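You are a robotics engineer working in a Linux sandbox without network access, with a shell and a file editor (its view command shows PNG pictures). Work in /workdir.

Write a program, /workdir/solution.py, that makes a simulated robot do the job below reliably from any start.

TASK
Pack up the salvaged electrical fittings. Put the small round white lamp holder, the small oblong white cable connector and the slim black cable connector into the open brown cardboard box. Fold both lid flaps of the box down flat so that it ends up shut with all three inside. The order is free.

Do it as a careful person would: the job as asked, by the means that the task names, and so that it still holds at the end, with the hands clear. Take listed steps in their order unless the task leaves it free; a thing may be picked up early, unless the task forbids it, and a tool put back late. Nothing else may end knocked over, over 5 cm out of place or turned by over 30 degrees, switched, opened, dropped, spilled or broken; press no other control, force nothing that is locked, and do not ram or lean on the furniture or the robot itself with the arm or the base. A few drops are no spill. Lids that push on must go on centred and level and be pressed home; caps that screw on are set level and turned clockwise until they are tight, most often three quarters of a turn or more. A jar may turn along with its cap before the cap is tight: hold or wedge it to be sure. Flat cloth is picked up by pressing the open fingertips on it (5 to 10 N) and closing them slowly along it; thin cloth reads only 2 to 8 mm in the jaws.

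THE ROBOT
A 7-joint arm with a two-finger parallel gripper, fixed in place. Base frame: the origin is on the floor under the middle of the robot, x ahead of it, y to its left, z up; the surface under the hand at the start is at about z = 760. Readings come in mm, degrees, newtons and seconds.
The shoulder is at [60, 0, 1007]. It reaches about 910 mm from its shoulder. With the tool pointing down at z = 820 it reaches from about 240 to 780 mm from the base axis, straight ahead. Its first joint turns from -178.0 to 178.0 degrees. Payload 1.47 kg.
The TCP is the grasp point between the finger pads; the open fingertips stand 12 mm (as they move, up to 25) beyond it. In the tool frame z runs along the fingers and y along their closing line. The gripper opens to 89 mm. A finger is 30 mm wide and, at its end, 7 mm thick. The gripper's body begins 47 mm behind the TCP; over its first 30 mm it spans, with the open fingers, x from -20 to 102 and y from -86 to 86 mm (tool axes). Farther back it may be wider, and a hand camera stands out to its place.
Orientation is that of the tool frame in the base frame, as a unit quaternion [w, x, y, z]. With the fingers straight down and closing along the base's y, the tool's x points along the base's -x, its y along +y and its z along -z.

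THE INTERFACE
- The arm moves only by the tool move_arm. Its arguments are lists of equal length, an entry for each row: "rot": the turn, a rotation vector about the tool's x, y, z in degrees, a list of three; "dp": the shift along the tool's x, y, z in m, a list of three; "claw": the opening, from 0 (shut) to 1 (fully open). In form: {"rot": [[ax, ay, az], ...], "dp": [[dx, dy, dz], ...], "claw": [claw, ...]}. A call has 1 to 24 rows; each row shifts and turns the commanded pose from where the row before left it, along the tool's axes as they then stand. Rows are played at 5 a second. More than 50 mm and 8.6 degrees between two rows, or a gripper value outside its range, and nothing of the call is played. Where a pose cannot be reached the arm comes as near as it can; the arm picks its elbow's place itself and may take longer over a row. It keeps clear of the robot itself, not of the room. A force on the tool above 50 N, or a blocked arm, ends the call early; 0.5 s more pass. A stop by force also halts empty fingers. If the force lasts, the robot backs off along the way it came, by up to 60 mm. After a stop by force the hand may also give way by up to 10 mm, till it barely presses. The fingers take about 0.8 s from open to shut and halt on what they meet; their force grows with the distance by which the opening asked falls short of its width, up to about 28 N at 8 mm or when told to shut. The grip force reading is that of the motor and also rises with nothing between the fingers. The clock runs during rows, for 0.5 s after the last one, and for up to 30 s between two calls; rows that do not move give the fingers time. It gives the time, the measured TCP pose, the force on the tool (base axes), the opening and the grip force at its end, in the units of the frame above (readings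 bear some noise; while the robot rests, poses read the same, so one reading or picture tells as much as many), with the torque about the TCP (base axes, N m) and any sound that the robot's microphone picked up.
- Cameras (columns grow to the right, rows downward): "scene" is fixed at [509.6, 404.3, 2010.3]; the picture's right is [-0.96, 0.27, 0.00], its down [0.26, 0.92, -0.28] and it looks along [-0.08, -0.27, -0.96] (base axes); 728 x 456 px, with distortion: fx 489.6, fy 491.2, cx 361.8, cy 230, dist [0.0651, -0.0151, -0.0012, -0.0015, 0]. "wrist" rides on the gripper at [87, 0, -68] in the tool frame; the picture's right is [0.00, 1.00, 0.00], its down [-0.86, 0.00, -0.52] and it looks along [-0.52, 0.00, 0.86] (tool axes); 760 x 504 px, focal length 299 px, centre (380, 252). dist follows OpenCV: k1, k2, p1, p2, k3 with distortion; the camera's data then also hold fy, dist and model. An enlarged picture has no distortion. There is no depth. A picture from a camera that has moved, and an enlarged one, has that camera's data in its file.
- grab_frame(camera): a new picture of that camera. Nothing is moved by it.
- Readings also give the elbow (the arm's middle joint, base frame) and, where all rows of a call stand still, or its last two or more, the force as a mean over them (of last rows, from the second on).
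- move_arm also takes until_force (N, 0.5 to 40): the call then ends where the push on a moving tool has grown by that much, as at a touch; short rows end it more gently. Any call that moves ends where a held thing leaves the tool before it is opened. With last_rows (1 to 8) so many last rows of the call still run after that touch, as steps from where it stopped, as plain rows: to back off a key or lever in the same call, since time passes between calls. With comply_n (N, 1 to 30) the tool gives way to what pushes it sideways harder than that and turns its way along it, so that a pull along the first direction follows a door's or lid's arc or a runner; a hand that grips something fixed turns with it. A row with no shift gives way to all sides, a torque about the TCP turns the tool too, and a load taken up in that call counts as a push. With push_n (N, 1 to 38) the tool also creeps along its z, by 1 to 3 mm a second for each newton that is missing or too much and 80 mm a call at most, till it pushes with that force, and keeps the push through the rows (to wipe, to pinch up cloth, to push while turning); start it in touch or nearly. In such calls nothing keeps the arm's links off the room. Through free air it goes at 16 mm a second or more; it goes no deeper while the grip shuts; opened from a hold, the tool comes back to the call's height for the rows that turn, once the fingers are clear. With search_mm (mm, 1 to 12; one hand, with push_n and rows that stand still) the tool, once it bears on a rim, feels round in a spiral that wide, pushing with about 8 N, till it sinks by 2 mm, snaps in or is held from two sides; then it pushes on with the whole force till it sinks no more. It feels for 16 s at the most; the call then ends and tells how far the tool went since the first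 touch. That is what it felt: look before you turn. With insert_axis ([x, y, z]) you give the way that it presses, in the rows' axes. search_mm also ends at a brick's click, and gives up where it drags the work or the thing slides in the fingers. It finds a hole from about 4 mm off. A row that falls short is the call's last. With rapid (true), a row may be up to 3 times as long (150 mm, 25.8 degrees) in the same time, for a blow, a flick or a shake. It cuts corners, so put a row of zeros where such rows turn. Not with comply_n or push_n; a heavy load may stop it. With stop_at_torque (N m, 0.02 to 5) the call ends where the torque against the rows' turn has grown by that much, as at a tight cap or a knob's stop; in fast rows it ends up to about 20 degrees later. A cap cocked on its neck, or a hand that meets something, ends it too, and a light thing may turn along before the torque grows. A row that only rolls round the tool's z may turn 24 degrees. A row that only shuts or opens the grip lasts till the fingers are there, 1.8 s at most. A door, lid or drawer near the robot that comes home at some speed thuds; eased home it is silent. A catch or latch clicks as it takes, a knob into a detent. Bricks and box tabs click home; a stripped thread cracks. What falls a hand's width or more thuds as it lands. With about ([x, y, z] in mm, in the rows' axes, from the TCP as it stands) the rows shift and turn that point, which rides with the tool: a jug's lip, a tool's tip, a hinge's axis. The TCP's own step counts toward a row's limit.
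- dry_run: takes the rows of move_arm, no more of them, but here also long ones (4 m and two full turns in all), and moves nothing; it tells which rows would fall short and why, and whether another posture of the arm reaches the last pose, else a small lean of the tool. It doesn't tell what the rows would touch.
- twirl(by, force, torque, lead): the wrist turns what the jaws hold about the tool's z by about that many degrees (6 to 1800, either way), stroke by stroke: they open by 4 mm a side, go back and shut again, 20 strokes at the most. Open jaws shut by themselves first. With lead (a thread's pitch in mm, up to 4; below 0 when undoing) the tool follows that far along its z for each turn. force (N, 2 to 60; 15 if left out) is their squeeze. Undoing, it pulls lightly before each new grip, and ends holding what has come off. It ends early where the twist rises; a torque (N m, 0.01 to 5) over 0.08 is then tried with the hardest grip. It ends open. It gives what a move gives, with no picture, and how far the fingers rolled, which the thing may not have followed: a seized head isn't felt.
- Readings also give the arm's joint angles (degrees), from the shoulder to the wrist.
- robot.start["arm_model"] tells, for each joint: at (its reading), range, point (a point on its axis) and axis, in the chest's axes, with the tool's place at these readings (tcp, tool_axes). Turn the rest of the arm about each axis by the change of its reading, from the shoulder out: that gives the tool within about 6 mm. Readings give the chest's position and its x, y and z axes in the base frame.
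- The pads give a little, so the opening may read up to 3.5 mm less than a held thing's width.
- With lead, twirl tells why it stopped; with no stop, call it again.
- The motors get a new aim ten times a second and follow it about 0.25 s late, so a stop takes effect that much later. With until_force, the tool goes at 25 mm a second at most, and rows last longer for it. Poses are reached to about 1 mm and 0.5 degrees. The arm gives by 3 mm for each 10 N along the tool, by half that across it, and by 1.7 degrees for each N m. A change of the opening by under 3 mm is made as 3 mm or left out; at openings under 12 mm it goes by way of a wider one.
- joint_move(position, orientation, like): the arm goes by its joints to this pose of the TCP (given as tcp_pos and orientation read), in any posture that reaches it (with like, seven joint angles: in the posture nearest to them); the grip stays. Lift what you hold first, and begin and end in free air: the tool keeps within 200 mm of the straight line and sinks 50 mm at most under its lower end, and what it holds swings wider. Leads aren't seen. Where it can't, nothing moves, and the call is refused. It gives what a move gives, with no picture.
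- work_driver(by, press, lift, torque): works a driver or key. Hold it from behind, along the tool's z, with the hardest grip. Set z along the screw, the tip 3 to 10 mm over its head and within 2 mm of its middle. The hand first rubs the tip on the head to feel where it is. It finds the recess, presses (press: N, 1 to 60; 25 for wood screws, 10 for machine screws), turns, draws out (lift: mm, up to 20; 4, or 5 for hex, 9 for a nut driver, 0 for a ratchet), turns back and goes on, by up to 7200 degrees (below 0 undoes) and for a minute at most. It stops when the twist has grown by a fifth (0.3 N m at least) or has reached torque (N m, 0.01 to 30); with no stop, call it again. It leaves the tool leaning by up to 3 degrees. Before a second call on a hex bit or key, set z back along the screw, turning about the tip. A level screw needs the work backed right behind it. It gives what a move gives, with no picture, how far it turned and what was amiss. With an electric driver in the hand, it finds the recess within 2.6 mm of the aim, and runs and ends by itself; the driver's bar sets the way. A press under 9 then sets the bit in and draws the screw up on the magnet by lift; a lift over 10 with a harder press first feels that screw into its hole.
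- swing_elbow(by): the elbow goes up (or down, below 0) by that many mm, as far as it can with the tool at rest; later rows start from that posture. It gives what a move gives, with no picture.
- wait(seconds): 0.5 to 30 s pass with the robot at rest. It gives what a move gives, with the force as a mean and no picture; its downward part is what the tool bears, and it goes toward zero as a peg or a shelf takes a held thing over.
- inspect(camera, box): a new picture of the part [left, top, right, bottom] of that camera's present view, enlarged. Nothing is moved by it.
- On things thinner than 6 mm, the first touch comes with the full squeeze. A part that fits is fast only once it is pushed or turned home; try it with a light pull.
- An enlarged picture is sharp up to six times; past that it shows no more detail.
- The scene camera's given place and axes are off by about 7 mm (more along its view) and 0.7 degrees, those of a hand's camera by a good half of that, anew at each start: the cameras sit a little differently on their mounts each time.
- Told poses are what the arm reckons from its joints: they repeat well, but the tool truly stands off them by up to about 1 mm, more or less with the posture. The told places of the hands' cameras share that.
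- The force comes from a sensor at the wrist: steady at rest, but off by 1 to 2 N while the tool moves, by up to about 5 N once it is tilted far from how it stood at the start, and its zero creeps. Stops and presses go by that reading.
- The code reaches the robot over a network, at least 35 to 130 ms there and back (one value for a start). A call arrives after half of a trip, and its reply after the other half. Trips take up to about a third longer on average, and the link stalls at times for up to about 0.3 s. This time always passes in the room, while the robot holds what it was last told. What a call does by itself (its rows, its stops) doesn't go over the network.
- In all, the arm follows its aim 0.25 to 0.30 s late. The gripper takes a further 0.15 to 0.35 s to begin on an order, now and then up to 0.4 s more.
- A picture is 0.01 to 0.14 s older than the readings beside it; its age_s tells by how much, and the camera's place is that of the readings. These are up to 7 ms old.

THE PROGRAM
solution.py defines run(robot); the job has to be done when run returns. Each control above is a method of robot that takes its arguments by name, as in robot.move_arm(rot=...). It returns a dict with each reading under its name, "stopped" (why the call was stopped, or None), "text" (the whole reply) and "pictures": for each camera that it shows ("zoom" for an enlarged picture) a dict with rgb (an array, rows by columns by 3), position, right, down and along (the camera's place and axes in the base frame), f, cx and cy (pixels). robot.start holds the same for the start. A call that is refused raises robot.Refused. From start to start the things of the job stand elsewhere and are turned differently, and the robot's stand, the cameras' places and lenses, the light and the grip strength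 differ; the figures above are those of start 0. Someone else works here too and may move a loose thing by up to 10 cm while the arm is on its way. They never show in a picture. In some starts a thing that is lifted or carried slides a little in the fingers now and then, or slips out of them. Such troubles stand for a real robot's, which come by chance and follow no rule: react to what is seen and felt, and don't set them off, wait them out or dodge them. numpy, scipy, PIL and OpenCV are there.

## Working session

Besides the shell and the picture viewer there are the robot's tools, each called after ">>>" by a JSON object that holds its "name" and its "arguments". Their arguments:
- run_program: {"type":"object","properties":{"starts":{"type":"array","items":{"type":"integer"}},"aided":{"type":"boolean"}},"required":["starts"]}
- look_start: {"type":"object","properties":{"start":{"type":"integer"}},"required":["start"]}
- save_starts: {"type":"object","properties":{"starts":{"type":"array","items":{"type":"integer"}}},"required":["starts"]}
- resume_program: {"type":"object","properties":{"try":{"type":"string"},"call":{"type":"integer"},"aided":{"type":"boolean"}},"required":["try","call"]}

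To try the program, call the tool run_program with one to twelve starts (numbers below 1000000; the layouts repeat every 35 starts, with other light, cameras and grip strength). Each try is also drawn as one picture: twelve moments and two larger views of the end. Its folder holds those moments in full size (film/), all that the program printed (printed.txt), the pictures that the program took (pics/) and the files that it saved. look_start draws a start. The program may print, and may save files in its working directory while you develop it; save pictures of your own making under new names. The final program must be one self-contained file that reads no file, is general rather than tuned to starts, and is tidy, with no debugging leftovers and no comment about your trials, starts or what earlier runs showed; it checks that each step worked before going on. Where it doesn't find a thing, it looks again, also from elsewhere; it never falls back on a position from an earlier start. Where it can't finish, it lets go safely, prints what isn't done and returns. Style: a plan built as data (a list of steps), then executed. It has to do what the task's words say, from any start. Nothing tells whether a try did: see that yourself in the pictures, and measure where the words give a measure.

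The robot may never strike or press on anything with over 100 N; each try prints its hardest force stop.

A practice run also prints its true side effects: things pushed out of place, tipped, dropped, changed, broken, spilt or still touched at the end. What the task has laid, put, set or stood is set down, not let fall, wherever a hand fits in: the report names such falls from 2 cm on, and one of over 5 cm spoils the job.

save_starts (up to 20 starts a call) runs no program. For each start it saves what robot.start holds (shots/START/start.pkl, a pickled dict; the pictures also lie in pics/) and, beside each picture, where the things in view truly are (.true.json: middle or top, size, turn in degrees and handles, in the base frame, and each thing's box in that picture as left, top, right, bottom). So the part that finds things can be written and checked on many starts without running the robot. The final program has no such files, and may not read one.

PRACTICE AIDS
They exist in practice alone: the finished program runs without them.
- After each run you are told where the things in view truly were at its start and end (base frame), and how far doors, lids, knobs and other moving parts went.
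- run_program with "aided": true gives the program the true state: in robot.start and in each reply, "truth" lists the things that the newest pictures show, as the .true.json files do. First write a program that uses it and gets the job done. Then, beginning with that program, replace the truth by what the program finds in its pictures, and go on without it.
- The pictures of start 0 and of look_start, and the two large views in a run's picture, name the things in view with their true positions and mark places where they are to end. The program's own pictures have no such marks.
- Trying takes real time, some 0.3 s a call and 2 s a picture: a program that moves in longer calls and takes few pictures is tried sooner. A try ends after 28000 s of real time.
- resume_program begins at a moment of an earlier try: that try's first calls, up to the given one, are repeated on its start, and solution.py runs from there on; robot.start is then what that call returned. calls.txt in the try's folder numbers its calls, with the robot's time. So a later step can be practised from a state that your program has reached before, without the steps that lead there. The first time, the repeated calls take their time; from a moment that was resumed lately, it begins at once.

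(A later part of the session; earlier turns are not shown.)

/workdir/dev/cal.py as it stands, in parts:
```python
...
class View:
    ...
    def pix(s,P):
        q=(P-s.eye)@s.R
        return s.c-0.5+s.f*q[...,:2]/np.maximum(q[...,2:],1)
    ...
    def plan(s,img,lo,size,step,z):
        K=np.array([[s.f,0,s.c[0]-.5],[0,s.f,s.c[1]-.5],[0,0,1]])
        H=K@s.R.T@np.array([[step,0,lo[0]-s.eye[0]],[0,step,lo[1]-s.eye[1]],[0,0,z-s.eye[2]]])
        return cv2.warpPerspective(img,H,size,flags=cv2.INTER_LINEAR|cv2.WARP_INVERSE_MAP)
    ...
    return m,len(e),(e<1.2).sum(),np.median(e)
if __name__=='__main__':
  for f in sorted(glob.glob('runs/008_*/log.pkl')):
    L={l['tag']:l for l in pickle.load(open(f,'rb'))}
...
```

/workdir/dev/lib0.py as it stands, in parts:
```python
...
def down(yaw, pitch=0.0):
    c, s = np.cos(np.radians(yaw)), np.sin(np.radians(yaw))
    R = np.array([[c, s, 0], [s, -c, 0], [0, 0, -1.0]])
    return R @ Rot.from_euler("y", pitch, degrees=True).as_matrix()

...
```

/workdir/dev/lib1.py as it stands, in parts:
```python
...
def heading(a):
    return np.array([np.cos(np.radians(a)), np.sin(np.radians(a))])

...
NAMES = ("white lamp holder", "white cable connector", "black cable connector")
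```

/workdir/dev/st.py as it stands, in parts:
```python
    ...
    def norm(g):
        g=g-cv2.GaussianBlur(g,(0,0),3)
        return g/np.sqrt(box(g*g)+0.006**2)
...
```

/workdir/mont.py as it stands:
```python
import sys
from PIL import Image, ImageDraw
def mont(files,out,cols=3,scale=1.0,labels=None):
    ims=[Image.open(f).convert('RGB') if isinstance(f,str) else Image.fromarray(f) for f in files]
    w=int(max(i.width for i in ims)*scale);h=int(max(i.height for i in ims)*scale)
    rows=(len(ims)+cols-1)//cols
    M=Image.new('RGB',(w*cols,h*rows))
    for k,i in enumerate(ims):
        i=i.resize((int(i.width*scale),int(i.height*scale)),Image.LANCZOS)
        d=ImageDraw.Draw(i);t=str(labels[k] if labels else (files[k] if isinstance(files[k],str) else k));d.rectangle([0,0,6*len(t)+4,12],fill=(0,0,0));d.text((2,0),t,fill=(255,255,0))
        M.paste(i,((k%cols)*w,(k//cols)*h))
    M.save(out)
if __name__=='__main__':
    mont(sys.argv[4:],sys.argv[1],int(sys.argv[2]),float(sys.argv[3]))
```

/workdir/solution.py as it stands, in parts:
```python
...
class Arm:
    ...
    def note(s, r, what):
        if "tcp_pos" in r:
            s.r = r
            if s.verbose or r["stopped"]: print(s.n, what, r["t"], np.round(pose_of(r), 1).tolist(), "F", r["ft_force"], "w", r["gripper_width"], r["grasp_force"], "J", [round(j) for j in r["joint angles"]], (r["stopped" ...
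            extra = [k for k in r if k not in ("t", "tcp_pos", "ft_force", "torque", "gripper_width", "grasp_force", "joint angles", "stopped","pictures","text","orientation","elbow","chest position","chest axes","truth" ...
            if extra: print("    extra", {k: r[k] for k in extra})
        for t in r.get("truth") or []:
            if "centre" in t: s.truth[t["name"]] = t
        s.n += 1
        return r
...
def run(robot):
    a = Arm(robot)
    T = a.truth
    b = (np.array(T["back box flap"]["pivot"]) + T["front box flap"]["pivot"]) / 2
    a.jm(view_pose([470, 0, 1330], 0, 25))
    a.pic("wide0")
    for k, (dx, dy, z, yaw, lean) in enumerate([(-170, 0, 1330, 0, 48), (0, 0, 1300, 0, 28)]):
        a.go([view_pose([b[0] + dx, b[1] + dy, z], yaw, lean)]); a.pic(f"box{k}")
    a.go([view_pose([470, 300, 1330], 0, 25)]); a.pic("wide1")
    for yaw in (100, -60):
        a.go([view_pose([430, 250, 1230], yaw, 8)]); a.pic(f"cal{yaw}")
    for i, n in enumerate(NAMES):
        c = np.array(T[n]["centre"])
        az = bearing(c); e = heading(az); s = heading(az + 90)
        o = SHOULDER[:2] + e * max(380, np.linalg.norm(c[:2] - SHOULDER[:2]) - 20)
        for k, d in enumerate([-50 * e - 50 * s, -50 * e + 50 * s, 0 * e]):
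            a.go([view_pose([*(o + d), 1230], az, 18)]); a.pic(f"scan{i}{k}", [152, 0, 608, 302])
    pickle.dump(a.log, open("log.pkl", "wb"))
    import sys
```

View /workdir/viz/a.png

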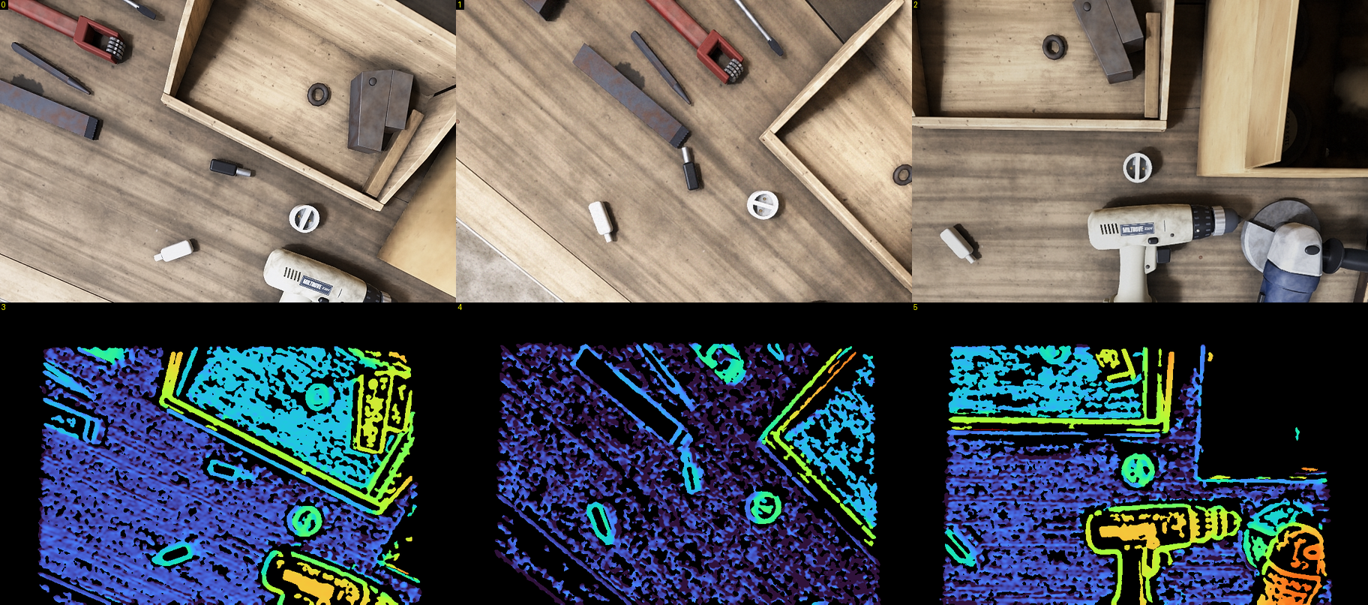

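```bash
cd /workdir
cat > /tmp/v.py <<'E'
import sys; sys.path[:0]=['/workdir/dev']
from cal import *
import json
from PIL import Image
def load(f):
    p=json.load(open(f+'.json')); p['rgb']=np.array(Image.open(f+'.png').convert('RGB')); return {k:(np.array(v) if isinstance(v,list) else v) for k,v in p.items()}
def crop(v,c,ang,z,s,hw,hh):
    U,V=np.meshgrid(np.arange(-hw,hw,1/s),np.arange(-hh,hh,1/s)); e,n=heading(ang),heading(ang+90)
    P=np.dstack([c[0]+U*e[0]+V*n[0],c[1]+U*e[1]+V*n[1],0*U+z]); uv=v.pix(P).astype('f4')
    return cv2.remap(v.rgb,uv[...,0],uv[...,1],cv2.INTER_LINEAR)
ims=[]
for s in (13,18):
    L={l['tag']:l for l in pickle.load(open(f'runs/008_start{s}/log.pkl','rb'))}; m=pickle.load(open(f'runs/008_start{s}/mount.pkl','rb'))
    for i,n in enumerate(NAMES):
        t=L['wide0']['truth'][n]
        im=crop(View(L[f'scan{i}2']['pic'],m),t['centre'],t['yaw']+(90 if i==1 else 0),t['centre'][2]+(12 if i==0 else 2),2.5,45,30)
        im[::25,::3]=(255,0,0); im[::3,12::25]=(255,0,0); im[75,:]=im[:,112]=(0,255,0)
        ims.append(im)
top=np.hstack(ims)
rows=[]
for i,n in enumerate(NAMES):
    r=[]
    for s in range(40):
        st=pickle.load(open(f'shots/{s}/start.pkl','rb')); T={t['name']:t for t in json.load(open(f'shots/{s}/pics/000_scene.true.json'))['things']}
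        t=T[n]; r.append(crop(View(st['pictures']['wrist']),t['centre'],t['yaw']+(90 if i==1 else 0),t['centre'][2],0.74,45,35))
    rows+=[np.hstack(r[:20]),np.hstack(r[20:])]
b=np.vstack(rows); W=min(b.shape[1],top.shape[1])
Image.fromarray(np.vstack([top[:,:W],b[:,:W]])).save('viz/a.png')
E
python3 /tmp/v.py
```

```text
(no output)
```

View /workdir/viz/a.png

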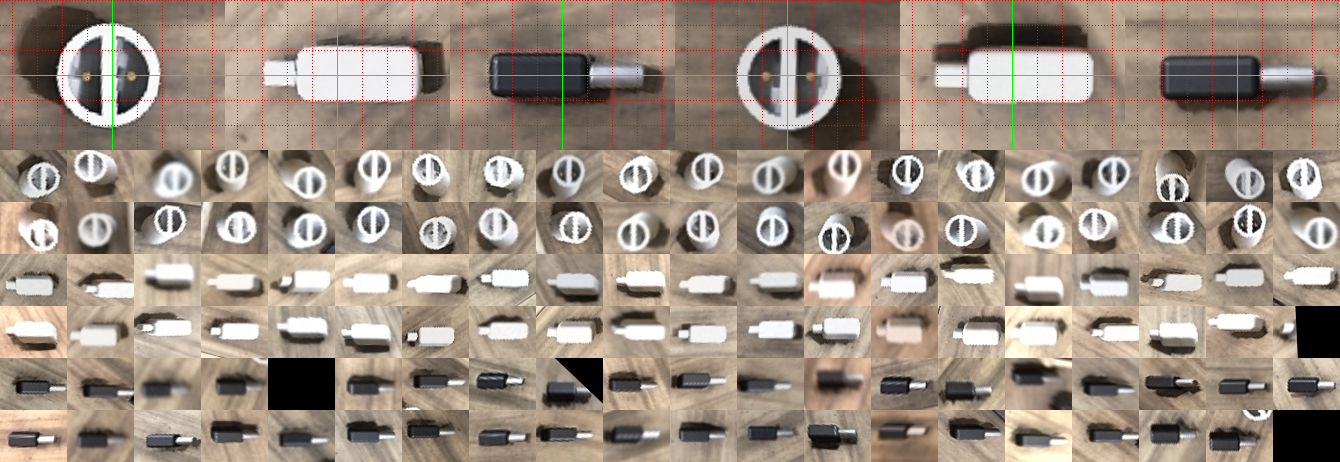

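```bash
cd /workdir; cat > dev/det.py <<'E'
from cal import *
import json
def ramp(x,a,b): return np.clip((x-a)/(b-a),0,1)
def tones(rgb,step):
    h,w=rgb.shape[:2]; k=6/step
    small=cv2.resize(rgb,(max(int(w/k),1),max(int(h/k),1)),interpolation=cv2.INTER_AREA)
    ground=cv2.resize(cv2.medianBlur(small,17),(w,h))
    d=np.log(rgb.astype('f4')+20)-np.log(ground.astype('f4')+20)
    cool=d[...,2]-d[...,0]
    return dict(white=ramp(d[...,2],0.08,0.3)*ramp(cool,0.0,0.07), dark=ramp(-d[...,0],0.3,0.75)*ramp(cool,0.02,0.12), grey=ramp(cool,0.03,0.16),
                metal=ramp(cool,0.02,0.1)*ramp(d[...,2],-0.3,0.1))
def blocks(u,v,parts):
    return np.min([np.maximum(abs(u-c)-l/2,abs(v)-w/2) for c,l,w in parts],0)
def stencil(name,ang,step):
    n=int(46/step); X,Y=np.meshgrid(*[np.arange(-n,n+1)*step]*2); c,s=heading(ang); u,v=X*c+Y*s,Y*c-X*s
    def zone(d,a,b):
        m=np.clip((d-a)/step+.5,0,1)*np.clip((b-d)/step+.5,0,1); return (m/m.sum()).astype('f4')
    if name==0:
        d=np.hypot(u,v)-20.5
        return dict(white=0.7*zone(d,-4.5,0)-0.7*zone(d,1,10),grey=0.3*zone(d,-99,0)-0.3*zone(d,1,10))
    if name==1:
        d=blocks(u,v,[(0,50,22),(-31,13,11)])
        return dict(white=zone(d,-99,0)-0.7*zone(d,1,9),grey=-0.3*zone(d,1,9))
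    body,barrel=blocks(u,v,[(0,40,18)]),blocks(u,v,[(31,22,11)]); d=np.minimum(body,barrel)
    return dict(dark=0.65*zone(body,-99,0)-0.4*zone(d,1,9),metal=0.35*zone(barrel,-99,-1),grey=-0.5*zone(d,1,9))
def scores(view,i,lo,size,step,z):
    rgb=view.plan(view.rgb,lo,size,step,z); T=tones(rgb,step)
    m=np.zeros(view.rgb.shape[:2],'u1'); m[2:(312 if view.f<310 else -2),2:-2]=255
    seen=cv2.erode(view.plan(m,lo,size,step,z),np.ones((int(60/step),)*2,'u1'))>0
    A=[0] if i==0 else range(0,360,15)
    S=np.array([sum(cv2.filter2D(T[k],-1,K) for k,K in stencil(i,a,step).items()) for a in A])
    return S.max(0)*seen,np.array(A)[S.argmax(0)],rgb,T
def cases():
    for f in sorted(glob.glob('runs/008_*/log.pkl')):
        m=pickle.load(open(f.replace('log','mount'),'rb'))
        for l in pickle.load(open(f,'rb')):
            if l['tag'][:4]=='wide' or l['tag'][:4]=='scan' and l['tag'][-1]=='2': yield f[14:16]+l['tag'],View(l['pic'],m),l['truth']
    for s in range(40):
        st=pickle.load(open(f'shots/{s}/start.pkl','rb')); T={t['name']:t for t in json.load(open(f'shots/{s}/pics/000_scene.true.json'))['things']}
        yield f'st{s}',View(st['pictures']['wrist']),T
if __name__=='__main__':
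    res={}
    for tag,v,T in cases():
        for i,n in enumerate(NAMES):
            lo,step=np.array([230,-350]),1.5; z=[782,772,769][i]
            S,A,rgb,_=scores(v,i,lo,(420,740),step,z)
            X,Y=np.meshgrid(lo[0]+step*np.arange(420),lo[1]+step*np.arange(740)); c=T[n]['centre']; d=np.hypot(X-c[0],Y-c[1])
            if (S[d<25]==0).any(): continue
            o=np.where(d>45,S,0); k=o.argmax()
            res.setdefault((n,tag[2:6] if tag[:2]!='st' else 'st'),[]).append((S[d<30].max(),o.max(),tag,X.flat[k],Y.flat[k]-T['back box flap']['pivot'][1]-35))
    for k,r in sorted(res.items()):
        a=np.array([x[:2] for x in r]); w=sorted(r,key=lambda x:x[0]-x[1])[:3]
        print(k,len(r),'true',np.round(np.percentile(a[:,0],[0,10,50]),2),'other',np.round(np.percentile(a[:,1],[50,90,100]),2),[(x[2],round(float(x[0]),2),round(float(x[1]),2),int(x[3]),int(x[4])) for x in w])
E
time python3 dev/det.py
```

```text
('black cable connector', 'scan') 14 true [0.54 0.65 0.8 ] other [0.42 0.55 0.58] [('1/scan02', 0.54, 0.38, 522, 448), ('13scan02', 0.76, 0.58, 416, 5), ('18scan12', 0.61, 0.38, 524, 444)]
('black cable connector', 'st') 36 true [0.66 0.7  0.76] other [0.6  0.64 0.69] [('st34', 0.66, 0.63, 431, 14), ('st1', 0.71, 0.63, 428, 20), ('st0', 0.71, 0.63, 429, 7)]
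('black cable connector', 'wide') 10 true [0.45 0.53 0.69] other [0.6  0.63 0.65] [('1/wide0', 0.45, 0.58, 414, 13), ('18wide1', 0.53, 0.55, 821, -63), ('18wide0', 0.61, 0.6, 419, 9)]
('white cable connector', 'scan') 14 true [0.79 0.8  0.85] other [0.6  0.68 0.7 ] [('18scan02', 0.79, 0.66, 444, 115), ('6/scan22', 0.82, 0.68, 716, -6), ('6/scan02', 0.84, 0.67, 447, 109)]
('white cable connector', 'st') 38 true [0.47 0.78 0.83] other [0.71 0.76 0.79] [('st35', 0.47, 0.64, 468, -9), ('st25', 0.78, 0.78, 471, 116), ('st2', 0.8, 0.75, 468, 127)]
('white cable connector', 'wide') 8 true [0.79 0.8  0.83] other [0.72 0.77 0.78] [('6/wide0', 0.83, 0.76, 632, -29), ('18wide1', 0.8, 0.72, 749, -24), ('18wide0', 0.79, 0.68, 440, -126)]
('white lamp holder', 'scan') 13 true [0.76 0.8  0.91] other [0.44 0.55 0.59] [('13scan12', 0.79, 0.56, 462, 106), ('18scan02', 0.94, 0.59, 441, -126), ('13scan22', 0.88, 0.48, 455, 104)]
('white lamp holder', 'st') 40 true [0.68 0.71 0.78] other [0.5  0.57 0.69] [('st1', 0.79, 0.69, 230, -350), ('st32', 0.79, 0.65, 230, -350), ('st13', 0.83, 0.68, 230, -350)]
('white lamp holder', 'wide') 10 true [0.72 0.8  0.91] other [0.55 0.6  0.62] [('18wide1', 0.72, 0.62, 461, 108), ('13wide1', 0.81, 0.59, 459, 106), ('15wide0', 0.87, 0.54, 441, -130)]
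real	1m28.230s
user	1m27.058s
sys	0m1.781s
```

```bash
cd /workdir; mkdir -p src; cat > src/1_geometry.py <<'E'
"""Pack three electrical fittings into a cardboard box and fold its flaps shut.

Lengths are in mm and angles in degrees, in the robot's base frame. A pose is
[x, y, z, yaw, lean_x, lean_y]: the TCP, the heading of the hand's camera side, and how far
the fingers lean from straight down toward x and y.
"""
from dataclasses import dataclass, field
from itertools import combinations, product

import cv2
import numpy as np
from scipy import ndimage, optimize
from scipy.spatial.transform import Rotation

BENCH = 760.0
UP = np.array([0.0, 0.0, 1.0])


class Setback(Exception):
    """A step did not work out; it may be tried again."""


# ---------------------------------------------------------------- the arm's geometry

SHOULDER = np.array([60.0, 0.0, 1007.0])
UPPER_ARM, FOREARM, FOREARM_BEND = 297.7, 351.2, 12.7
WRIST_BACK, WRIST_UP = 76.0, 247.0
LONGEST_SPAN = 634.0
ROLL_RANGE = 155.0
FULL_OPENING = 89.0
LENS = np.array([87.0, 0.0, -68.0])

# Rounded blocks: middle, half size, rounding.
HAND_BLOCKS = [
    (0, 0, -70, 29, 52, 28, 8),       # body, lower
    (0, 0, -125, 37, 52, 28, 20),     # body, upper
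    (-44, 0, -100, 12, 17, 20, 1),    # box on its back
    (91, 0, -81, 17, 14, 18, 6),      # camera
    (58, 0, -103, 26, 5, 20, 5),      # camera's stalk
    (0, 0, -163, 11, 52, 11, 5),      # plug
    (0, 0, -210, 39, 39, 80, 39),     # flange
]
WRIST_BLOCKS = [(0, 0, 0, 41, 74, 41, 30), (35, 0, 15, 45, 50, 45, 45)]
FOREARM_BLOCKS = [(-100, 14, 0, 110, 60, 43, 30), (-260, 0, 0, 90, 45, 45, 45)]


def heading(angle):
    return np.array([np.cos(np.radians(angle)), np.sin(np.radians(angle))])


def wrap(angle, about=0.0):
    return about + (angle - about + 180) % 360 - 180


def unit(vector):
    return vector / max(np.linalg.norm(vector), 1e-9)


def bearing(point):
    return np.degrees(np.arctan2(point[1] - SHOULDER[1], point[0] - SHOULDER[0]))


def tilt(lean):
    return Rotation.from_rotvec([lean[1], -lean[0], 0.0], degrees=True).as_matrix()


def axes(pose):
    c, s = heading(pose[3])
    return tilt(pose[4:]) @ np.array([[c, s, 0], [s, -c, 0], [0, 0, -1.0]])


def at_height(pose, z):
    return np.r_[pose[:2], z, pose[3:]]


def tip_length(opening):
    """How far the fingertips stand beyond the TCP; they swing forward as they shut."""
    return np.sqrt(55.0 ** 2 - (opening / 2 - 9) ** 2) - 30


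def finger_blocks(opening):
    tip, half = tip_length(opening), opening / 2
    side = [(half + 3.5, tip - 10, 16, 3.5, 10, 1),
            (half + 7, tip - 29, 16, 7, 21, 2),
            (half + 20, tip - 55, 12, 14, 13, 10),
            (40 + 0.38 * opening, -42 - 0.27 * opening, 8, 14, 20, 7)]
    return [(0, sign * y, *rest) for sign in (1, -1) for y, *rest in side]


def wrist_frames(pose):
    """The wrist's place, its axes and the forearm's axes, with the elbow up."""
    along = axes(pose)[:, 2]
    foot = pose[:3] - WRIST_UP * along
    forearm = unit(np.r_[heading(bearing(foot)), -0.5])
    for _ in range(2):
        out = unit(forearm - (forearm @ along) * along)
        wrist = foot - WRIST_BACK * out
        line = wrist - SHOULDER
        span = np.linalg.norm(line)
        corner = np.arccos(min(1.0, (span ** 2 + FOREARM ** 2 - UPPER_ARM ** 2) / (2 * span * FOREARM)))
        slope = np.degrees(np.arcsin(line[2] / span) - corner) - FOREARM_BEND
        level, rise = heading(max(slope, -60.0))
        forearm = np.r_[level * heading(bearing(wrist)), rise]
    side = np.cross(along, out)
    return wrist, np.c_[out, side, along], np.c_[forearm, side, np.cross(forearm, side)]


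def in_reach(pose):
    return np.linalg.norm(wrist_frames(pose)[0] - SHOULDER) <= LONGEST_SPAN


def lean_to_reach(pose):
    """The pose with the least added outward lean that brings it within reach."""
    outward = np.r_[0, 0, 0, 0, heading(bearing(pose))]
    for lean in range(60):
        if in_reach(pose + lean * outward):
            break
    return pose + lean * outward


def view_pose(lens, yaw, lean):
    """The pose that puts the hand's camera at a given place."""
    pose = np.r_[0, 0, 0, yaw, lean * heading(yaw)]
    pose[:3] = np.asarray(lens) - axes(pose) @ LENS
    return pose


def block_distance(points, blocks):
    """Signed distance from each point to the nearest of some rounded blocks."""
    blocks = np.asarray(blocks, np.float32)
    excess = np.abs(points.astype(np.float32)[:, None] - blocks[:, :3]) - blocks[:, 3:6] + blocks[:, 6:]
    outside = np.linalg.norm(np.maximum(excess, 0), axis=2)
    return (outside + np.minimum(excess.max(2), 0) - blocks[:, 6]).min(1)


def clearance(pose, opening, obstacles):
    """The least gap between obstacle points and the hand, wrist or forearm."""
    wrist, wrist_axes, forearm_axes = wrist_frames(pose)
    groups = [(pose[:3], axes(pose), HAND_BLOCKS + finger_blocks(opening)),
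              (wrist, wrist_axes, WRIST_BLOCKS), (wrist, forearm_axes, FOREARM_BLOCKS)]
    gap = 30.0
    for origin, frame, blocks in groups:
        table = np.asarray(blocks)
        local = (obstacles - origin) @ frame
        near = ((local > (table[:, :3] - table[:, 3:6]).min(0) - gap)
                & (local < (table[:, :3] + table[:, 3:6]).max(0) + gap)).all(1)
        if near.any():
            gap = min(gap, float(block_distance(local[near], table).min()))
    return gap


# ---------------------------------------------------------------- the box

BOX_LENGTH, BOX_WIDTH, BOX_WALL = 252.0, 190.0, 4.0
FLOOR, RIM, HINGE = BENCH + BOX_WALL, BENCH + 218, BENCH + 220
FLAP_LENGTH = 92.0
LEFT, RIGHT = 1, -1


@dataclass
class Box:
    """Its own x runs along the hinges, away from the robot; a shut flap stands at 0 degrees."""
    x: float
    y: float
    yaw: float
    flaps: dict

    def to_base(self, points):
        c, s = heading(self.yaw)
        return np.asarray(points, float) @ np.array([[c, s, 0], [-s, c, 0], [0, 0, 1]]) + [self.x, self.y, 0]

    def to_own(self, points):
        c, s = heading(self.yaw)
        return (np.asarray(points, float) - [self.x, self.y, 0]) @ np.array([[c, -s, 0], [s, c, 0], [0, 0, 1]])

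    def pose(self, own):
        """A pose given in the box's own frame, in the base frame."""
        lean = own[4] * heading(self.yaw) + own[5] * heading(self.yaw + 90)
        return np.r_[self.to_base(own[:3]), own[3] + self.yaw, lean]

    def covers(self, point, margin=0.0):
        return bool((np.abs(self.to_own(point)[:2]) < np.array([BOX_LENGTH, BOX_WIDTH]) / 2 + margin).all())

    def surface(self):
        """Points on the walls and flaps."""
        a, b = (BOX_LENGTH - BOX_WALL) / 2, (BOX_WIDTH - BOX_WALL) / 2
        xs, ys, zs = np.linspace(-a, a, 32), np.linspace(-b, b, 24), np.linspace(BENCH, RIM - 2, 28)
        points = list(product(xs, (-b, b), zs)) + list(product((-a, a), ys, zs))
        for side, angle in self.flaps.items():
            points += [flap_point(side, angle, r, x) for r in np.linspace(0, FLAP_LENGTH, 12) for x in xs]
        return self.to_base(points)


def flap_point(side, angle, radius, x, off=0.0):
    """A point of a flap, or one that stands off its outer face, in the box's own frame."""
    c, s = heading(angle)
    return np.array([x, side * (BOX_WIDTH / 2 - radius * c + off * s), HINGE + radius * s + off * c])
E
cat > /tmp/o.py <<'E'
import time
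exec(open('src/1_geometry.py').read())
boxes=[Box(x,y,0,{1:100,-1:100}) for x,y in ((660,-180),(660,-80),(710,-130))]
S=[b.surface() for b in boxes]
def cl(own,w):
    r=[]
    for b,s in zip(boxes,S):
        p=b.pose(np.array(own,float)); q=lean_to_reach(p)
        r.append(clearance(q,w,s)-2)
    return min(r)
t=time.time()
for w in (32,52):
  for yaw in (0,25,45,-25,-45,70,-70,135,-135):
    print('w',w,'yaw',yaw,' | '.join(' '.join('%3d'%cl([x,y,793,yaw,0,0],w) for x in range(-55,56,15)) for y in (-20,-8,8,20)))
print(list(range(-55,56,15)),time.time()-t)
E
python3 /tmp/o.py
```

```text
w 32 yaw 0   4   5   4   4   4  -6 -15  -6 |   9   9  10  10   9  -6 -12  -3 |  -4  -4  -3  -3  -2  -6 -12  -3 | -14 -14 -13 -13 -13 -12 -15 -11
w 32 yaw 25   9  10  10  10   9   0 -12 -12 |   9   9  10  10  11   0 -11 -11 |  -4  -4  -3  -3  -2  -2 -11 -11 | -14 -14 -13 -13 -13 -12 -12 -11
w 32 yaw 45   9  16  16  16  16  16   3  -9 |   9   9  10  10  11  11   3  -9 |  -4  -4  -3  -3  -2  -2  -1  -9 | -14 -14 -13 -13 -13 -12 -12 -11
w 32 yaw -25   9  10  10  10   9   0 -12 -11 |   9   9  10  10  11   0 -11 -11 |  -4  -4  -3  -3  -2  -2 -11 -11 | -14 -14 -13 -13 -13 -12 -12 -11
w 32 yaw -45 -11 -10  -9  -8  -8  -9 -10 -11 |   0   0   0   0   0   0   0  -9 |  -4  -4  -3  -3  -2  -2  -1  -9 | -14 -14 -13 -13 -13 -12 -12 -11
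w 32 yaw 70   4   6   6   6   6   6   6   5 |  -5  -5  -5  -4  -4  -4  -4  -5 | -12 -13 -14 -15 -15 -15 -14 -13 | -14 -14 -13 -13 -13 -12 -12 -11
w 32 yaw -70  -8  -7  -6  -6  -7  -7  -7  -8 | -12 -13 -14 -15 -15 -15 -14 -13 |  -5  -5  -5  -4  -4  -4  -4  -5 | -14 -14 -13 -13 -13 -12 -12 -11
w 32 yaw 135 -12  -1  13  16  16  16  16  16 | -12  -1  10  10  11  11  12  12 | -12  -4  -3  -3  -2  -2  -1  -1 | -14 -14 -13 -13 -13 -12 -12 -11
w 32 yaw -135 -13 -10 -11 -11 -10  -9  -8 -10 | -12  -1   0   0   0   0   0   0 | -12  -4  -3  -3  -2  -2  -1  -1 | -14 -14 -13 -13 -13 -12 -12 -11
w 52 yaw 0  -2  -2  -2  -2  -2  -6 -15  -6 |   9   9   9   9   9  -6 -12  -3 |  -4  -4  -3  -3  -2  -6 -12  -3 | -14 -14 -13 -13 -13 -12 -15 -11
w 52 yaw 25   3   3   3   3   3   0 -12 -12 |   9   9  10  10  11   0 -11 -11 |  -4  -4  -3  -3  -2  -2 -11 -11 | -14 -14 -13 -13 -13 -12 -12 -11
w 52 yaw 45   9  16  16  16  16  16   3  -9 |   9   9  10  10  11  11   3  -9 |  -4  -4  -3  -3  -2  -2  -1  -9 | -14 -14 -13 -13 -13 -12 -12 -11
w 52 yaw -25   3   3   3   3   3   0 -12 -11 |   9   9  10  10  11   0 -11 -11 |  -4  -4  -3  -3  -2  -2 -11 -11 | -14 -14 -13 -13 -13 -12 -12 -11
w 52 yaw -45 -11 -10  -9  -8  -8  -9 -10 -11 |   0   0   0   0   0   0   0  -9 |  -4  -4  -3  -3  -2  -2  -1  -9 | -14 -14 -13 -13 -13 -12 -12 -11
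w 52 yaw 70  -2   6   6   6   6   6   6   2 |  -5  -5  -5  -4  -4  -4  -4  -5 | -12 -13 -14 -15 -15 -15 -14 -13 | -14 -14 -13 -13 -13 -12 -12 -11
w 52 yaw -70  -8  -7  -6  -6  -7  -7  -7  -8 | -12 -13 -14 -15 -15 -15 -14 -13 |  -5  -5  -5  -4  -4  -4  -4  -5 | -14 -14 -13 -13 -13 -12 -12 -11
w 52 yaw 135 -12  -1  13  16  16  16  16  16 | -12  -1  10  10  11  11  12  12 | -12  -4  -3  -3  -2  -2  -1  -1 | -14 -14 -13 -13 -13 -12 -12 -11
w 52 yaw -135 -13 -10 -11 -11 -10  -9  -8 -10 | -12  -1   0   0   0   0   0   0 | -12  -4  -3  -3  -2  -2  -1  -1 | -14 -14 -13 -13 -13 -12 -12 -11
[-55, -40, -25, -10, 5, 20, 35, 50] 3.955947160720825
```

```bash
cd /workdir
cat > src/2_vision.py <<'E'


# ---------------------------------------------------------------- pictures

CLEAR_ROWS = 296                       # the fingers fill the hand camera's picture below this row
ZOOM_BOX = [157, 0, 603, CLEAR_ROWS]


@dataclass
class Window:
    """A level rectangle of the room, sampled as a picture with x across and y down."""
    low: np.ndarray
    high: np.ndarray
    step: float

    @classmethod
    def around(cls, point, reach, step):
        return cls(np.asarray(point[:2]) - reach, np.asarray(point[:2]) + reach, step)

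    @property
    def size(self):
        return tuple(int(n) + 1 for n in np.subtract(self.high, self.low) / self.step)

    def place(self, column, row):
        return self.low + self.step * np.array([column, row])


class View:
    """A hand-camera picture, its told place corrected by the error of the camera's mount."""

    def __init__(self, picture, mount, rows=None):
        self.rgb = np.ascontiguousarray(picture["rgb"][:rows])
        self.f = picture["f"]
        self.centre = np.array([picture["cx"], picture["cy"]]) - 0.5
        self.told_eye = np.array(picture["position"], float)
        self.told_axes = np.array([picture["right"], picture["down"], picture["along"]], float).T
        self.remount(mount)

    def remount(self, mount):
        self.eye = self.told_eye + self.told_axes @ mount[:3]
        self.axes = self.told_axes @ Rotation.from_rotvec(mount[3:], degrees=True).as_matrix()

    def pixels(self, points):
        local = (points - self.eye) @ self.axes
        return self.centre + self.f * local[..., :2] / np.maximum(local[..., 2:], 1.0)

    def points(self, pixels, z):
        rays = np.insert((pixels - self.centre) / self.f, 2, 1.0, axis=-1) @ self.axes.T
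        return self.eye + rays * ((z - self.eye[2]) / rays[..., 2])[..., None]

    def from_above(self, window, z):
        """The picture laid out on the level plane at z, and where it has anything to show."""
        lens = np.array([[self.f, 0, self.centre[0]], [0, self.f, self.centre[1]], [0, 0, 1]])
        plane = np.c_[[window.step, 0, 0], [0, window.step, 0], np.r_[window.low, z] - self.eye]
        warp = dict(M=lens @ self.axes.T @ plane, dsize=window.size, flags=cv2.INTER_LINEAR | cv2.WARP_INVERSE_MAP)
        fill = np.median(self.rgb[::4, ::4], axis=(0, 1)).tolist()
        seen = cv2.warpPerspective(np.full(self.rgb.shape[:2], 255, np.uint8), **warp) == 255
        return cv2.warpPerspective(self.rgb, borderValue=fill, **warp), seen


WORK_AREA = Window(np.array([230.0, -420.0]), np.array([860.0, 760.0]), 1.5)


def ramp(value, low, high):
    return np.clip((value - low) / (high - low), 0, 1)


def grey(rgb):
    return cv2.cvtColor(rgb, cv2.COLOR_RGB2GRAY)


def fit_mount(views):
    """The mount error at which the bench's grain falls on the same spots in all views."""
    sift = cv2.SIFT_create(contrastThreshold=0.01)
    marks = []
    for view in views:
        rgb, seen = view.from_above(WORK_AREA, BENCH)
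        keys, codes = sift.detectAndCompute(grey(rgb), cv2.erode(seen.astype(np.uint8), np.ones((9, 9))))
        if len(keys) > 1:
            spots = np.array([np.r_[WORK_AREA.place(*key.pt), BENCH] for key in keys])
            marks.append((view, spots, view.pixels(spots), codes))
    pairs = []
    for (a, a_spots, a_pixels, a_codes), (b, b_spots, b_pixels, b_codes) in combinations(marks, 2):
        near = (distance.cdist(a_spots, b_spots) < 40).astype(np.uint8)
        matches = [m[0] for m in cv2.BFMatcher().knnMatch(a_codes, b_codes, 2, near)
                   if len(m) == 2 and m[0].distance < 0.7 * m[1].distance]
        if matches:
            pairs.append((a, a_pixels[[m.queryIdx for m in matches]], b, b_pixels[[m.trainIdx for m in matches]]))
    if not pairs:
        raise Setback("the survey pictures have nothing in common")

    def misfit(mount):
        for view in views:
            view.remount(mount)
        return np.concatenate([a.points(p, BENCH) - b.points(q, BENCH) for a, p, b, q in pairs])[:, :2]

    mount, limit = np.zeros(6), np.array([20, 20, 20, 2.5, 2.5, 2.5])
    for scale in (4.0, 1.5, 0.6):
        mount = optimize.least_squares(lambda m: misfit(m).ravel(), mount, loss="cauchy", f_scale=scale,
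                                       bounds=(-limit, limit)).x
    if (np.linalg.norm(misfit(mount), axis=1) < 1.5).sum() < 100:
        raise Setback("the survey pictures do not agree")
    return mount


def relief(main, others):
    """Points on the surfaces in the main view, by matching the views level by level."""
    def local_mean(image):
        return cv2.GaussianBlur(image, (0, 0), 2.4)

    def grain(view):
        image = cv2.GaussianBlur(np.log(grey(view.rgb).astype(np.float32) + 25), (0, 0), 0.8)
        image -= cv2.GaussianBlur(image, (0, 0), 3)
        return image / np.sqrt(local_mean(image * image) + 0.006 ** 2)

    own, grains = grain(main), [grain(view) for view in others]
    rows, columns = own.shape
    corners = np.float32([[0, 0], [columns, 0], [columns, rows], [0, rows]])
    above = main.eye[2] - BENCH
    levels = main.eye[2] - 1 / np.linspace(1 / (above + 14), 1 / (above - 215), 80)
    match = np.zeros((len(levels), rows, columns), np.float32)
    for (k, z), (view, image) in product(enumerate(levels), zip(others, grains)):
        warp = cv2.getPerspectiveTransform(corners, np.float32(view.pixels(main.points(corners, z))))
        laid = cv2.warpPerspective(image, warp, (columns, rows), flags=cv2.INTER_LINEAR | cv2.WARP_INVERSE_MAP)
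        match[k] += local_mean(own * laid) / len(others)
    best = match.argmax(0).clip(1, len(levels) - 2)
    below, peak, over = (np.take_along_axis(match, best[None] + k, 0)[0] for k in (-1, 0, 1))
    between = np.clip((over - below) / np.maximum(4 * peak - 2 * below - 2 * over, 1e-4), -0.5, 0.5)
    heights = np.interp(best + between, np.arange(len(levels)), levels)
    for k in range(-4, 5):
        np.put_along_axis(match, np.clip(best[None] + k, 0, len(levels) - 1), -1, 0)
    sure = np.where((peak > 0.55) & (peak - match.max(0) > 0.12), best, -1).astype(np.int16)
    cv2.filterSpeckles(sure, -1, 60, 1)
    row, column = np.nonzero(sure >= 0)
    return main.points(np.c_[column, row], heights[row, column])


def thinned(points, cell=4.0):
    """One point for each cell of a grid that holds several."""
    _, index, count = np.unique(np.round(points / cell), axis=0, return_index=True, return_counts=True)
    return points[index[count >= 3]]


# ---------------------------------------------------------------- finding the box

def cardboard_middle(view):
    """The middle of the largest patch that is more orange than the wood about it."""
    window = Window(WORK_AREA.low, WORK_AREA.high + [100, 0], 5.0)
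    rgb, seen = view.from_above(window, RIM)
    red, green, blue = np.log(rgb.astype(np.float32) + 6).transpose(2, 0, 1)
    warmth = green - blue - np.median((green - blue)[seen])
    card = ramp(warmth, 0.08, 0.25) * (red - green < 2 * (green - blue)) * seen
    share = cv2.GaussianBlur(card.astype(np.float32), (0, 0), 70 / window.step)
    if share.max() < 0.3:
        raise Setback("no cardboard in sight")
    return window.place(*cv2.minMaxLoc(share)[3])


def rim_edges():
    a, b = (BOX_LENGTH - BOX_WALL) / 2, BOX_WIDTH / 2 - 1
    corners = np.array([[-a, -b, RIM], [a, -b, RIM], [a, b, RIM], [-a, b, RIM]])
    return np.stack([corners, np.roll(corners, 1, axis=0)], axis=1)


def flap_edges(side, angle):
    a = BOX_LENGTH / 2 - 1
    corners = np.array([flap_point(side, angle, r, x) for r, x in
                        ((0, -a), (FLAP_LENGTH, -a), (FLAP_LENGTH, a), (0, a))])
    return np.stack([corners[:-1], corners[1:]], axis=1)


class EdgeMap:
    """Tells how well straight edges of the room coincide with edges in a view."""

    def __init__(self, view, blur):
        self.view = view
        image = cv2.GaussianBlur(np.log(view.rgb.astype(np.float32) + 15).mean(2), (0, 0), 0.8)
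        gx, gy = (cv2.Sobel(image, cv2.CV_32F, *order) / 8 for order in ((1, 0), (0, 1)))
        weight = 1 / (gx * gx + gy * gy + 0.04 ** 2)
        self.tensor = [cv2.GaussianBlur(weight * part, (0, 0), blur) for part in (gx * gx, 2 * gx * gy, gy * gy)]

    def support(self, edges):
        ends = self.view.pixels(edges)
        start, run = ends[..., :1, :], ends[..., 1:, :] - ends[..., :1, :]
        column, row = np.moveaxis(start + run * np.linspace(0.04, 0.96, 16)[:, None], -1, 0)
        c, s = np.moveaxis(run / (np.linalg.norm(run, axis=-1, keepdims=True) + 1e-6), -1, 0)
        xx, xy, yy = (ndimage.map_coordinates(part, [row, column], order=1) for part in self.tensor)
        return ((yy - xx) * (c * c - s * s) - 2 * xy * c * s).mean((-1, -2))


def fit_box(view, near):
    """The box near a given place, with the angles of its flaps, from a view from above."""
    rough, fine = EdgeMap(view, 2.5), EdgeMap(view, 1.3)
    shifts = np.array([(x, y, 0) for x, y in product(range(-60, 61, 5), repeat=2)])
    trials = []
    for yaw in range(-90, 90, 3):
        support = rough.support(Box(*near[:2], yaw, {}).to_base(rim_edges()) + shifts[:, None, None])
        trials += [(support[k], *(near[:2] + shifts[k, :2]), yaw) for k in np.argsort(-support)[:6]]

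    def with_flaps(place, edge_map, step):
        box, total = Box(*place, {}), 0.0
        angles = np.arange(0, 151, step)
        for side in (LEFT, RIGHT):
            support = edge_map.support(box.to_base([flap_edges(side, angle) for angle in angles]))
            box.flaps[side] = float(angles[support.argmax()])
            total += support.max() / 4
        return total + edge_map.support(box.to_base(rim_edges())) / 2, box

    def misfit(v):
        box = Box(*v[:3], {})
        parts = (rim_edges(), rim_edges(), flap_edges(LEFT, v[3]), flap_edges(RIGHT, v[4]))
        return -np.mean([fine.support(box.to_base(edges)) for edges in parts])

    _, box = max((with_flaps(trial[1:], rough, 3) for trial in sorted(trials)[-20:]), key=lambda pair: pair[0])
    start = np.array([box.x, box.y, box.yaw, box.flaps[LEFT], box.flaps[RIGHT]])
    simplex = start + np.vstack([np.zeros(5), np.diag([3, 3, 1.5, 3, 3])])
    place = optimize.minimize(misfit, start, method="Nelder-Mead", options=dict(initial_simplex=simplex)).x[:3]
    support, box = with_flaps(place, fine, 1)
    box.support = support
    if support < 0.2:
        raise Setback("the box's edges are not to be seen")
    return box


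# ---------------------------------------------------------------- finding the fittings

@dataclass(frozen=True)
class Fitting:
    """Seen from above: parts as (tone, middle along the axis, length, width, rounding), body first."""
    name: str
    parts: tuple
    height: float

    @property
    def round(self):
        return self.parts[0][2] == self.parts[0][3]

    @property
    def width(self):
        return self.parts[0][3]

    @property
    def ends(self):
        return min(m - n / 2 for _, m, n, *_ in self.parts), max(m + n / 2 for _, m, n, *_ in self.parts)

    def distances(self, offsets, angle):
        """Signed distance to each part's outline, for level offsets from the body's middle."""
        flat = np.c_[offsets @ heading(angle), offsets @ heading(angle + 90), np.zeros(len(offsets))]
        return [block_distance(flat, [(m, 0, 0, n / 2, w / 2, 100, r)]) for _, m, n, w, r in self.parts]


LAMP_HOLDER = Fitting("white lamp holder", (("white", 0, 41, 41, 20.5),), 24)
WHITE_CONNECTOR = Fitting("white cable connector", (("white", 0, 50, 22, 3), ("white", 30, 16, 11, 1)), 18)
BLACK_CONNECTOR = Fitting("black cable connector", (("black", 0, 40, 18, 3), ("metal", 31, 22, 11, 1)), 14)


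@dataclass
class Sighting:
    score: float
    place: np.ndarray
    angle: float
    ground: float = BENCH


def tones(rgb, step):
    """How white, black, metallic and unlike wood each pixel is, against the bench about it."""
    small = cv2.resize(rgb, None, fx=step / 6, fy=step / 6, interpolation=cv2.INTER_AREA)
    bench = cv2.resize(cv2.medianBlur(small, 25), rgb.shape[1::-1])
    red, _, blue = (np.log(rgb + np.float32(20)) - np.log(bench + np.float32(20))).transpose(2, 0, 1)
    cool = blue - red
    return dict(white=ramp(blue, 0.08, 0.3) * ramp(cool, -0.02, 0.06),
                black=ramp(-red, 0.3, 0.75) * ramp(cool, 0.02, 0.12),
                metal=ramp(blue, -0.3, 0.1) * ramp(cool, 0.02, 0.1),
                other=ramp(cool, 0.03, 0.16))


def stencil(fitting, angle, step):
    """Weights for each tone that sum to 1 on the fitting, and its outline's two sides by sector."""
    n = int(52 / step)
    offsets = np.stack(np.meshgrid(*[np.arange(-n, n + 1) * step] * 2), axis=-1).reshape(-1, 2)
    parts = fitting.distances(offsets, angle)
    whole = np.min(parts, axis=0)

    def zone(distances, low, high):
        weights = ramp(distances - low, -step / 2, step / 2) * ramp(high - distances, -step / 2, step / 2)
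        return np.float32(weights / weights.sum()).reshape(2 * n + 1, -1)

    tone, margin = fitting.parts[0][0], zone(whole, 1, 9)
    if fitting.round:
        weights = {tone: 0.7 * (zone(whole, -4.5, 0) - margin), "other": 0.3 * (zone(whole, -99, 0) - margin)}
    else:
        weights = {tone: 0.7 * zone(parts[0], -99, 0) - 0.7 * margin, "other": -0.3 * margin}
        end_tone = fitting.parts[1][0]
        weights[end_tone] = weights.get(end_tone, 0) + 0.3 * zone(parts[1], -99, -1)
    along, across = offsets @ heading(angle) / fitting.parts[0][2], offsets @ heading(angle + 90) / fitting.width
    sector = np.round(np.arctan2(across, along) * 4 / np.pi).astype(int).reshape(2 * n + 1, -1) % 8
    return weights, sector, zone(np.maximum(parts[0], whole), -4.5, 0), margin


def response(maps, weights):
    return sum(cv2.filter2D(maps[tone], -1, kernel) for tone, kernel in weights.items())


def pinpoint(view, fitting, rough, reach=6.0):
    """The best match close to a rough sighting, marked down where its outline has gaps."""
    window = Window.around(rough.place, 90.0, 1.0)
    rgb, seen = view.from_above(window, rough.ground + fitting.height * (0.9 if fitting.round else 0.6))
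    maps = {tone: image * seen for tone, image in tones(rgb, window.step).items()}
    near = np.hypot(*np.ogrid[-90:91, -90:91]) <= reach
    matches = []
    for angle in [0.0] if fitting.round else rough.angle + np.arange(-12, 13, 3):
        _, peak, _, spot = cv2.minMaxLoc(response(maps, stencil(fitting, angle, 1.0)[0]), near.astype(np.uint8))
        matches.append((peak, angle, spot))
    peak, angle, (column, row) = max(matches)
    _, sector, inside, outside = stencil(fitting, angle, 1.0)
    patch = cv2.getRectSubPix(maps[fitting.parts[0][0]], sector.shape, (column, row))
    inner, outer = (np.bincount(sector.ravel(), (patch * zone).ravel()) / np.bincount(sector.ravel(), zone.ravel())
                    for zone in (inside, outside))
    outline = np.sort(inner - outer)[:3].mean()
    return Sighting((peak + outline) / 2, window.place(column, row), angle, rough.ground)


def sightings(view, fitting, window):
    """What might be the fitting in a part of a view, the likeliest first."""
    rgb, seen = view.from_above(window, BENCH + 0.7 * fitting.height)
    maps = {tone: image * seen for tone, image in tones(rgb, window.step).items()}
    angles = [0] if fitting.round else range(0, 360, 15)
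    match = np.array([response(maps, stencil(fitting, angle, window.step)[0]) for angle in angles])
    best = match.max(0) * cv2.erode(seen.astype(np.uint8), np.ones((15, 15)))
    rows, columns = np.nonzero((best == ndimage.maximum_filter(best, 25)) & (best > 0.25))
    peaks = sorted(zip(best[rows, columns], rows, columns), reverse=True)[:8]
    rough = [Sighting(peak, window.place(column, row), angles[match[:, row, column].argmax()])
             for peak, row, column in peaks]
    return sorted((pinpoint(view, fitting, each) for each in rough), key=lambda each: -each.score)
E
sed -i 's/^from scipy.spatial.transform import Rotation/from scipy.spatial import distance\nfrom scipy.spatial.transform import Rotation/' src/1_geometry.py
cat > /tmp/t.py <<'E'
import pickle,glob,time,json
exec(open('src/1_geometry.py').read()+open('src/2_vision.py').read())
res={}
def cases():
    for f in sorted(glob.glob('runs/008_*/log.pkl')):
        L={l['tag']:l for l in pickle.load(open(f,'rb'))}
        t=time.time();m=fit_mount([View(L[k]['pic'],np.zeros(6),CLEAR_ROWS) for k in ('wide0','wide1','cal100','cal-60')]);t1=time.time()
        T=L['wide0']['truth'];c=cardboard_middle(View(L['wide0']['pic'],m,CLEAR_ROWS)); v=View(L['box0']['pic'],m,320);c2=cardboard_middle(v)
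        b=fit_box(v,c2)
        print(f[9:16],np.round(m-pickle.load(open(f.replace('log','mount'),'rb')),1),np.array(T['back box flap']['pivot'][:2])-[0,95],c,c2,np.round([b.x,b.y,b.yaw,b.support],2),b.flaps,round(t1-t,1),round(time.time()-t1,1))
        for l in L.values():
            if l['tag'][:4]=='wide': yield f[14:16]+l['tag'],View(l['pic'],m,CLEAR_ROWS),l['truth']
            if l['tag'][:4]=='scan' and l['tag'][-1]=='2': yield f[14:16]+l['tag'],View(l['pic'],m),l['truth']
    for s in (0,1,2,5,8,9,12,20,25,33,34,35):
        st=pickle.load(open(f'shots/{s}/start.pkl','rb')); T={t['name']:t for t in json.load(open(f'shots/{s}/pics/000_scene.true.json'))['things']}
        yield f'st{s}',View(st['pictures']['wrist'],np.zeros(6),CLEAR_ROWS),T
for tag,v,T in cases():
    for F in (LAMP_HOLDER,WHITE_CONNECTOR,BLACK_CONNECTOR):
        c=np.array(T[F.name]['centre']); u=v.pixels(c)
        if not(25<u[0]<735 and 25<u[1]<v.rgb.shape[0]-25): continue
        S=sightings(v,F,WORK_AREA)
        a=[s for s in S if np.linalg.norm(s.place-c[:2])<35]; o=[s for s in S if np.linalg.norm(s.place-c[:2])>=35]
        res.setdefault((F.name[:11],tag[2:6] if tag[:2]!='st' else 'st'),[]).append((a[0].score if a else 0,o[0].score if o else 0,tag,*(o[0].place if o else (0,0))))
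for k,r in sorted(res.items()):
    a=np.array([x[:2] for x in r]); w=sorted(r,key=lambda x:x[0]-x[1])[:3]
    print(k,len(r),'true',np.round(np.percentile(a[:,0],[0,10,50]),2),'other',np.round(np.percentile(a[:,1],[50,90,100]),2),[(x[2],round(float(x[0]),2),round(float(x[1]),2),int(x[3]),int(x[4])) for x in w])
E
time python3 /tmp/t.py
```

```text
start1/ [ 0.2 -0.8  0.1 -0.1 -0.   0.1] [ 660. -130.] [625. -95.] [680. -70.] [ 6.6097e+02 -1.2929e+02  2.0000e-02  6.6000e-01] {1: 100.0, -1: 100.0} 0.9 0.3
start13 [-0.1 -0.7  0.2 -0.1  0.   0. ] [ 660. -130.] [ 630. -110.] [685. -80.] [ 6.6132e+02 -1.3236e+02 -2.0000e-02  6.6000e-01] {1: 100.0, -1: 100.0} 0.6 0.4
start15 [ 0.  -0.9  0.1 -0.1  0.  -0.1] [660. -80.] [625. -50.] [680. -25.] [ 6.6329e+02 -8.2670e+01 -2.4000e-01  6.6000e-01] {1: 100.0, -1: 100.0} 0.5 0.4
start18 [-0.2 -0.7 -0.5 -0.1  0.   0. ] [ 660. -180.] [ 635. -165.] [ 685. -120.] [ 6.6249e+02 -1.8062e+02  1.1000e-01  6.9000e-01] {1: 100.0, -1: 101.0} 0.7 0.3
start6/ [ 0.  -0.7  0.  -0.1 -0.   0. ] [ 660. -130.] [ 630. -105.] [680. -70.] [ 6.6213e+02 -1.3045e+02  1.5000e-01  6.6000e-01] {1: 100.0, -1: 100.0} 0.7 0.4
('black cable', 'scan') 14 true [0.37 0.6  0.7 ] other [0.33 0.5  0.61] [('1/scan02', 0.37, 0.32, 524, 442), ('6/scan22', 0.62, 0.53, 861, 27), ('18scan12', 0.6, 0.37, 523, 394)]
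('black cable', 'st') 11 true [0.51 0.6  0.67] other [0.48 0.55 0.58] [('st1', 0.51, 0.48, 424, 25), ('st35', 0.6, 0.52, 421, -32), ('st33', 0.67, 0.58, 424, -24)]
('black cable', 'wide') 10 true [0.   0.36 0.57] other [0.48 0.59 0.62] [('1/wide0', 0.0, 0.46, 608, -225), ('18wide1', 0.4, 0.59, 346, -366), ('1/wide1', 0.44, 0.62, 344, -314)]
('white cable', 'scan') 15 true [0.66 0.71 0.76] other [0.43 0.53 0.61] [('13scan02', 0.73, 0.61, 266, 404), ('6/scan22', 0.73, 0.52, 832, 36), ('18scan02', 0.66, 0.45, 445, -251)]
('white cable', 'st') 12 true [0.   0.53 0.75] other [0.5  0.58 0.65] [('st35', 0.0, 0.39, 616, 9), ('st25', 0.51, 0.47, 457, 116), ('st8', 0.67, 0.55, 447, -129)]
('white cable', 'wide') 8 true [0.71 0.73 0.77] other [0.51 0.6  0.61] [('18wide1', 0.79, 0.61, 507, -401), ('15wide1', 0.76, 0.57, 453, -171), ('13wide0', 0.81, 0.59, 648, -37)]
('white lamp ', 'scan') 14 true [0.51 0.59 0.88] other [0.3  0.42 0.57] [('18scan12', 0.51, 0.28, 260, 542), ('13scan12', 0.68, 0.35, 254, 536), ('1/scan12', 0.55, 0.17, 360, 454)]
('white lamp ', 'st') 12 true [0.55 0.58 0.65] other [0.34 0.35 0.37] [('st12', 0.55, 0.35, 664, -290), ('st2', 0.57, 0.34, 440, -123), ('st1', 0.64, 0.35, 253, -275)]
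('white lamp ', 'wide') 10 true [0.52 0.72 0.9 ] other [0.31 0.35 0.37] [('18wide1', 0.52, 0.29, 459, 58), ('13wide1', 0.75, 0.33, 350, -198), ('1/wide0', 0.86, 0.37, 354, 69)]
real	1m21.243s
user	1m22.539s
sys	0m0.948s
```

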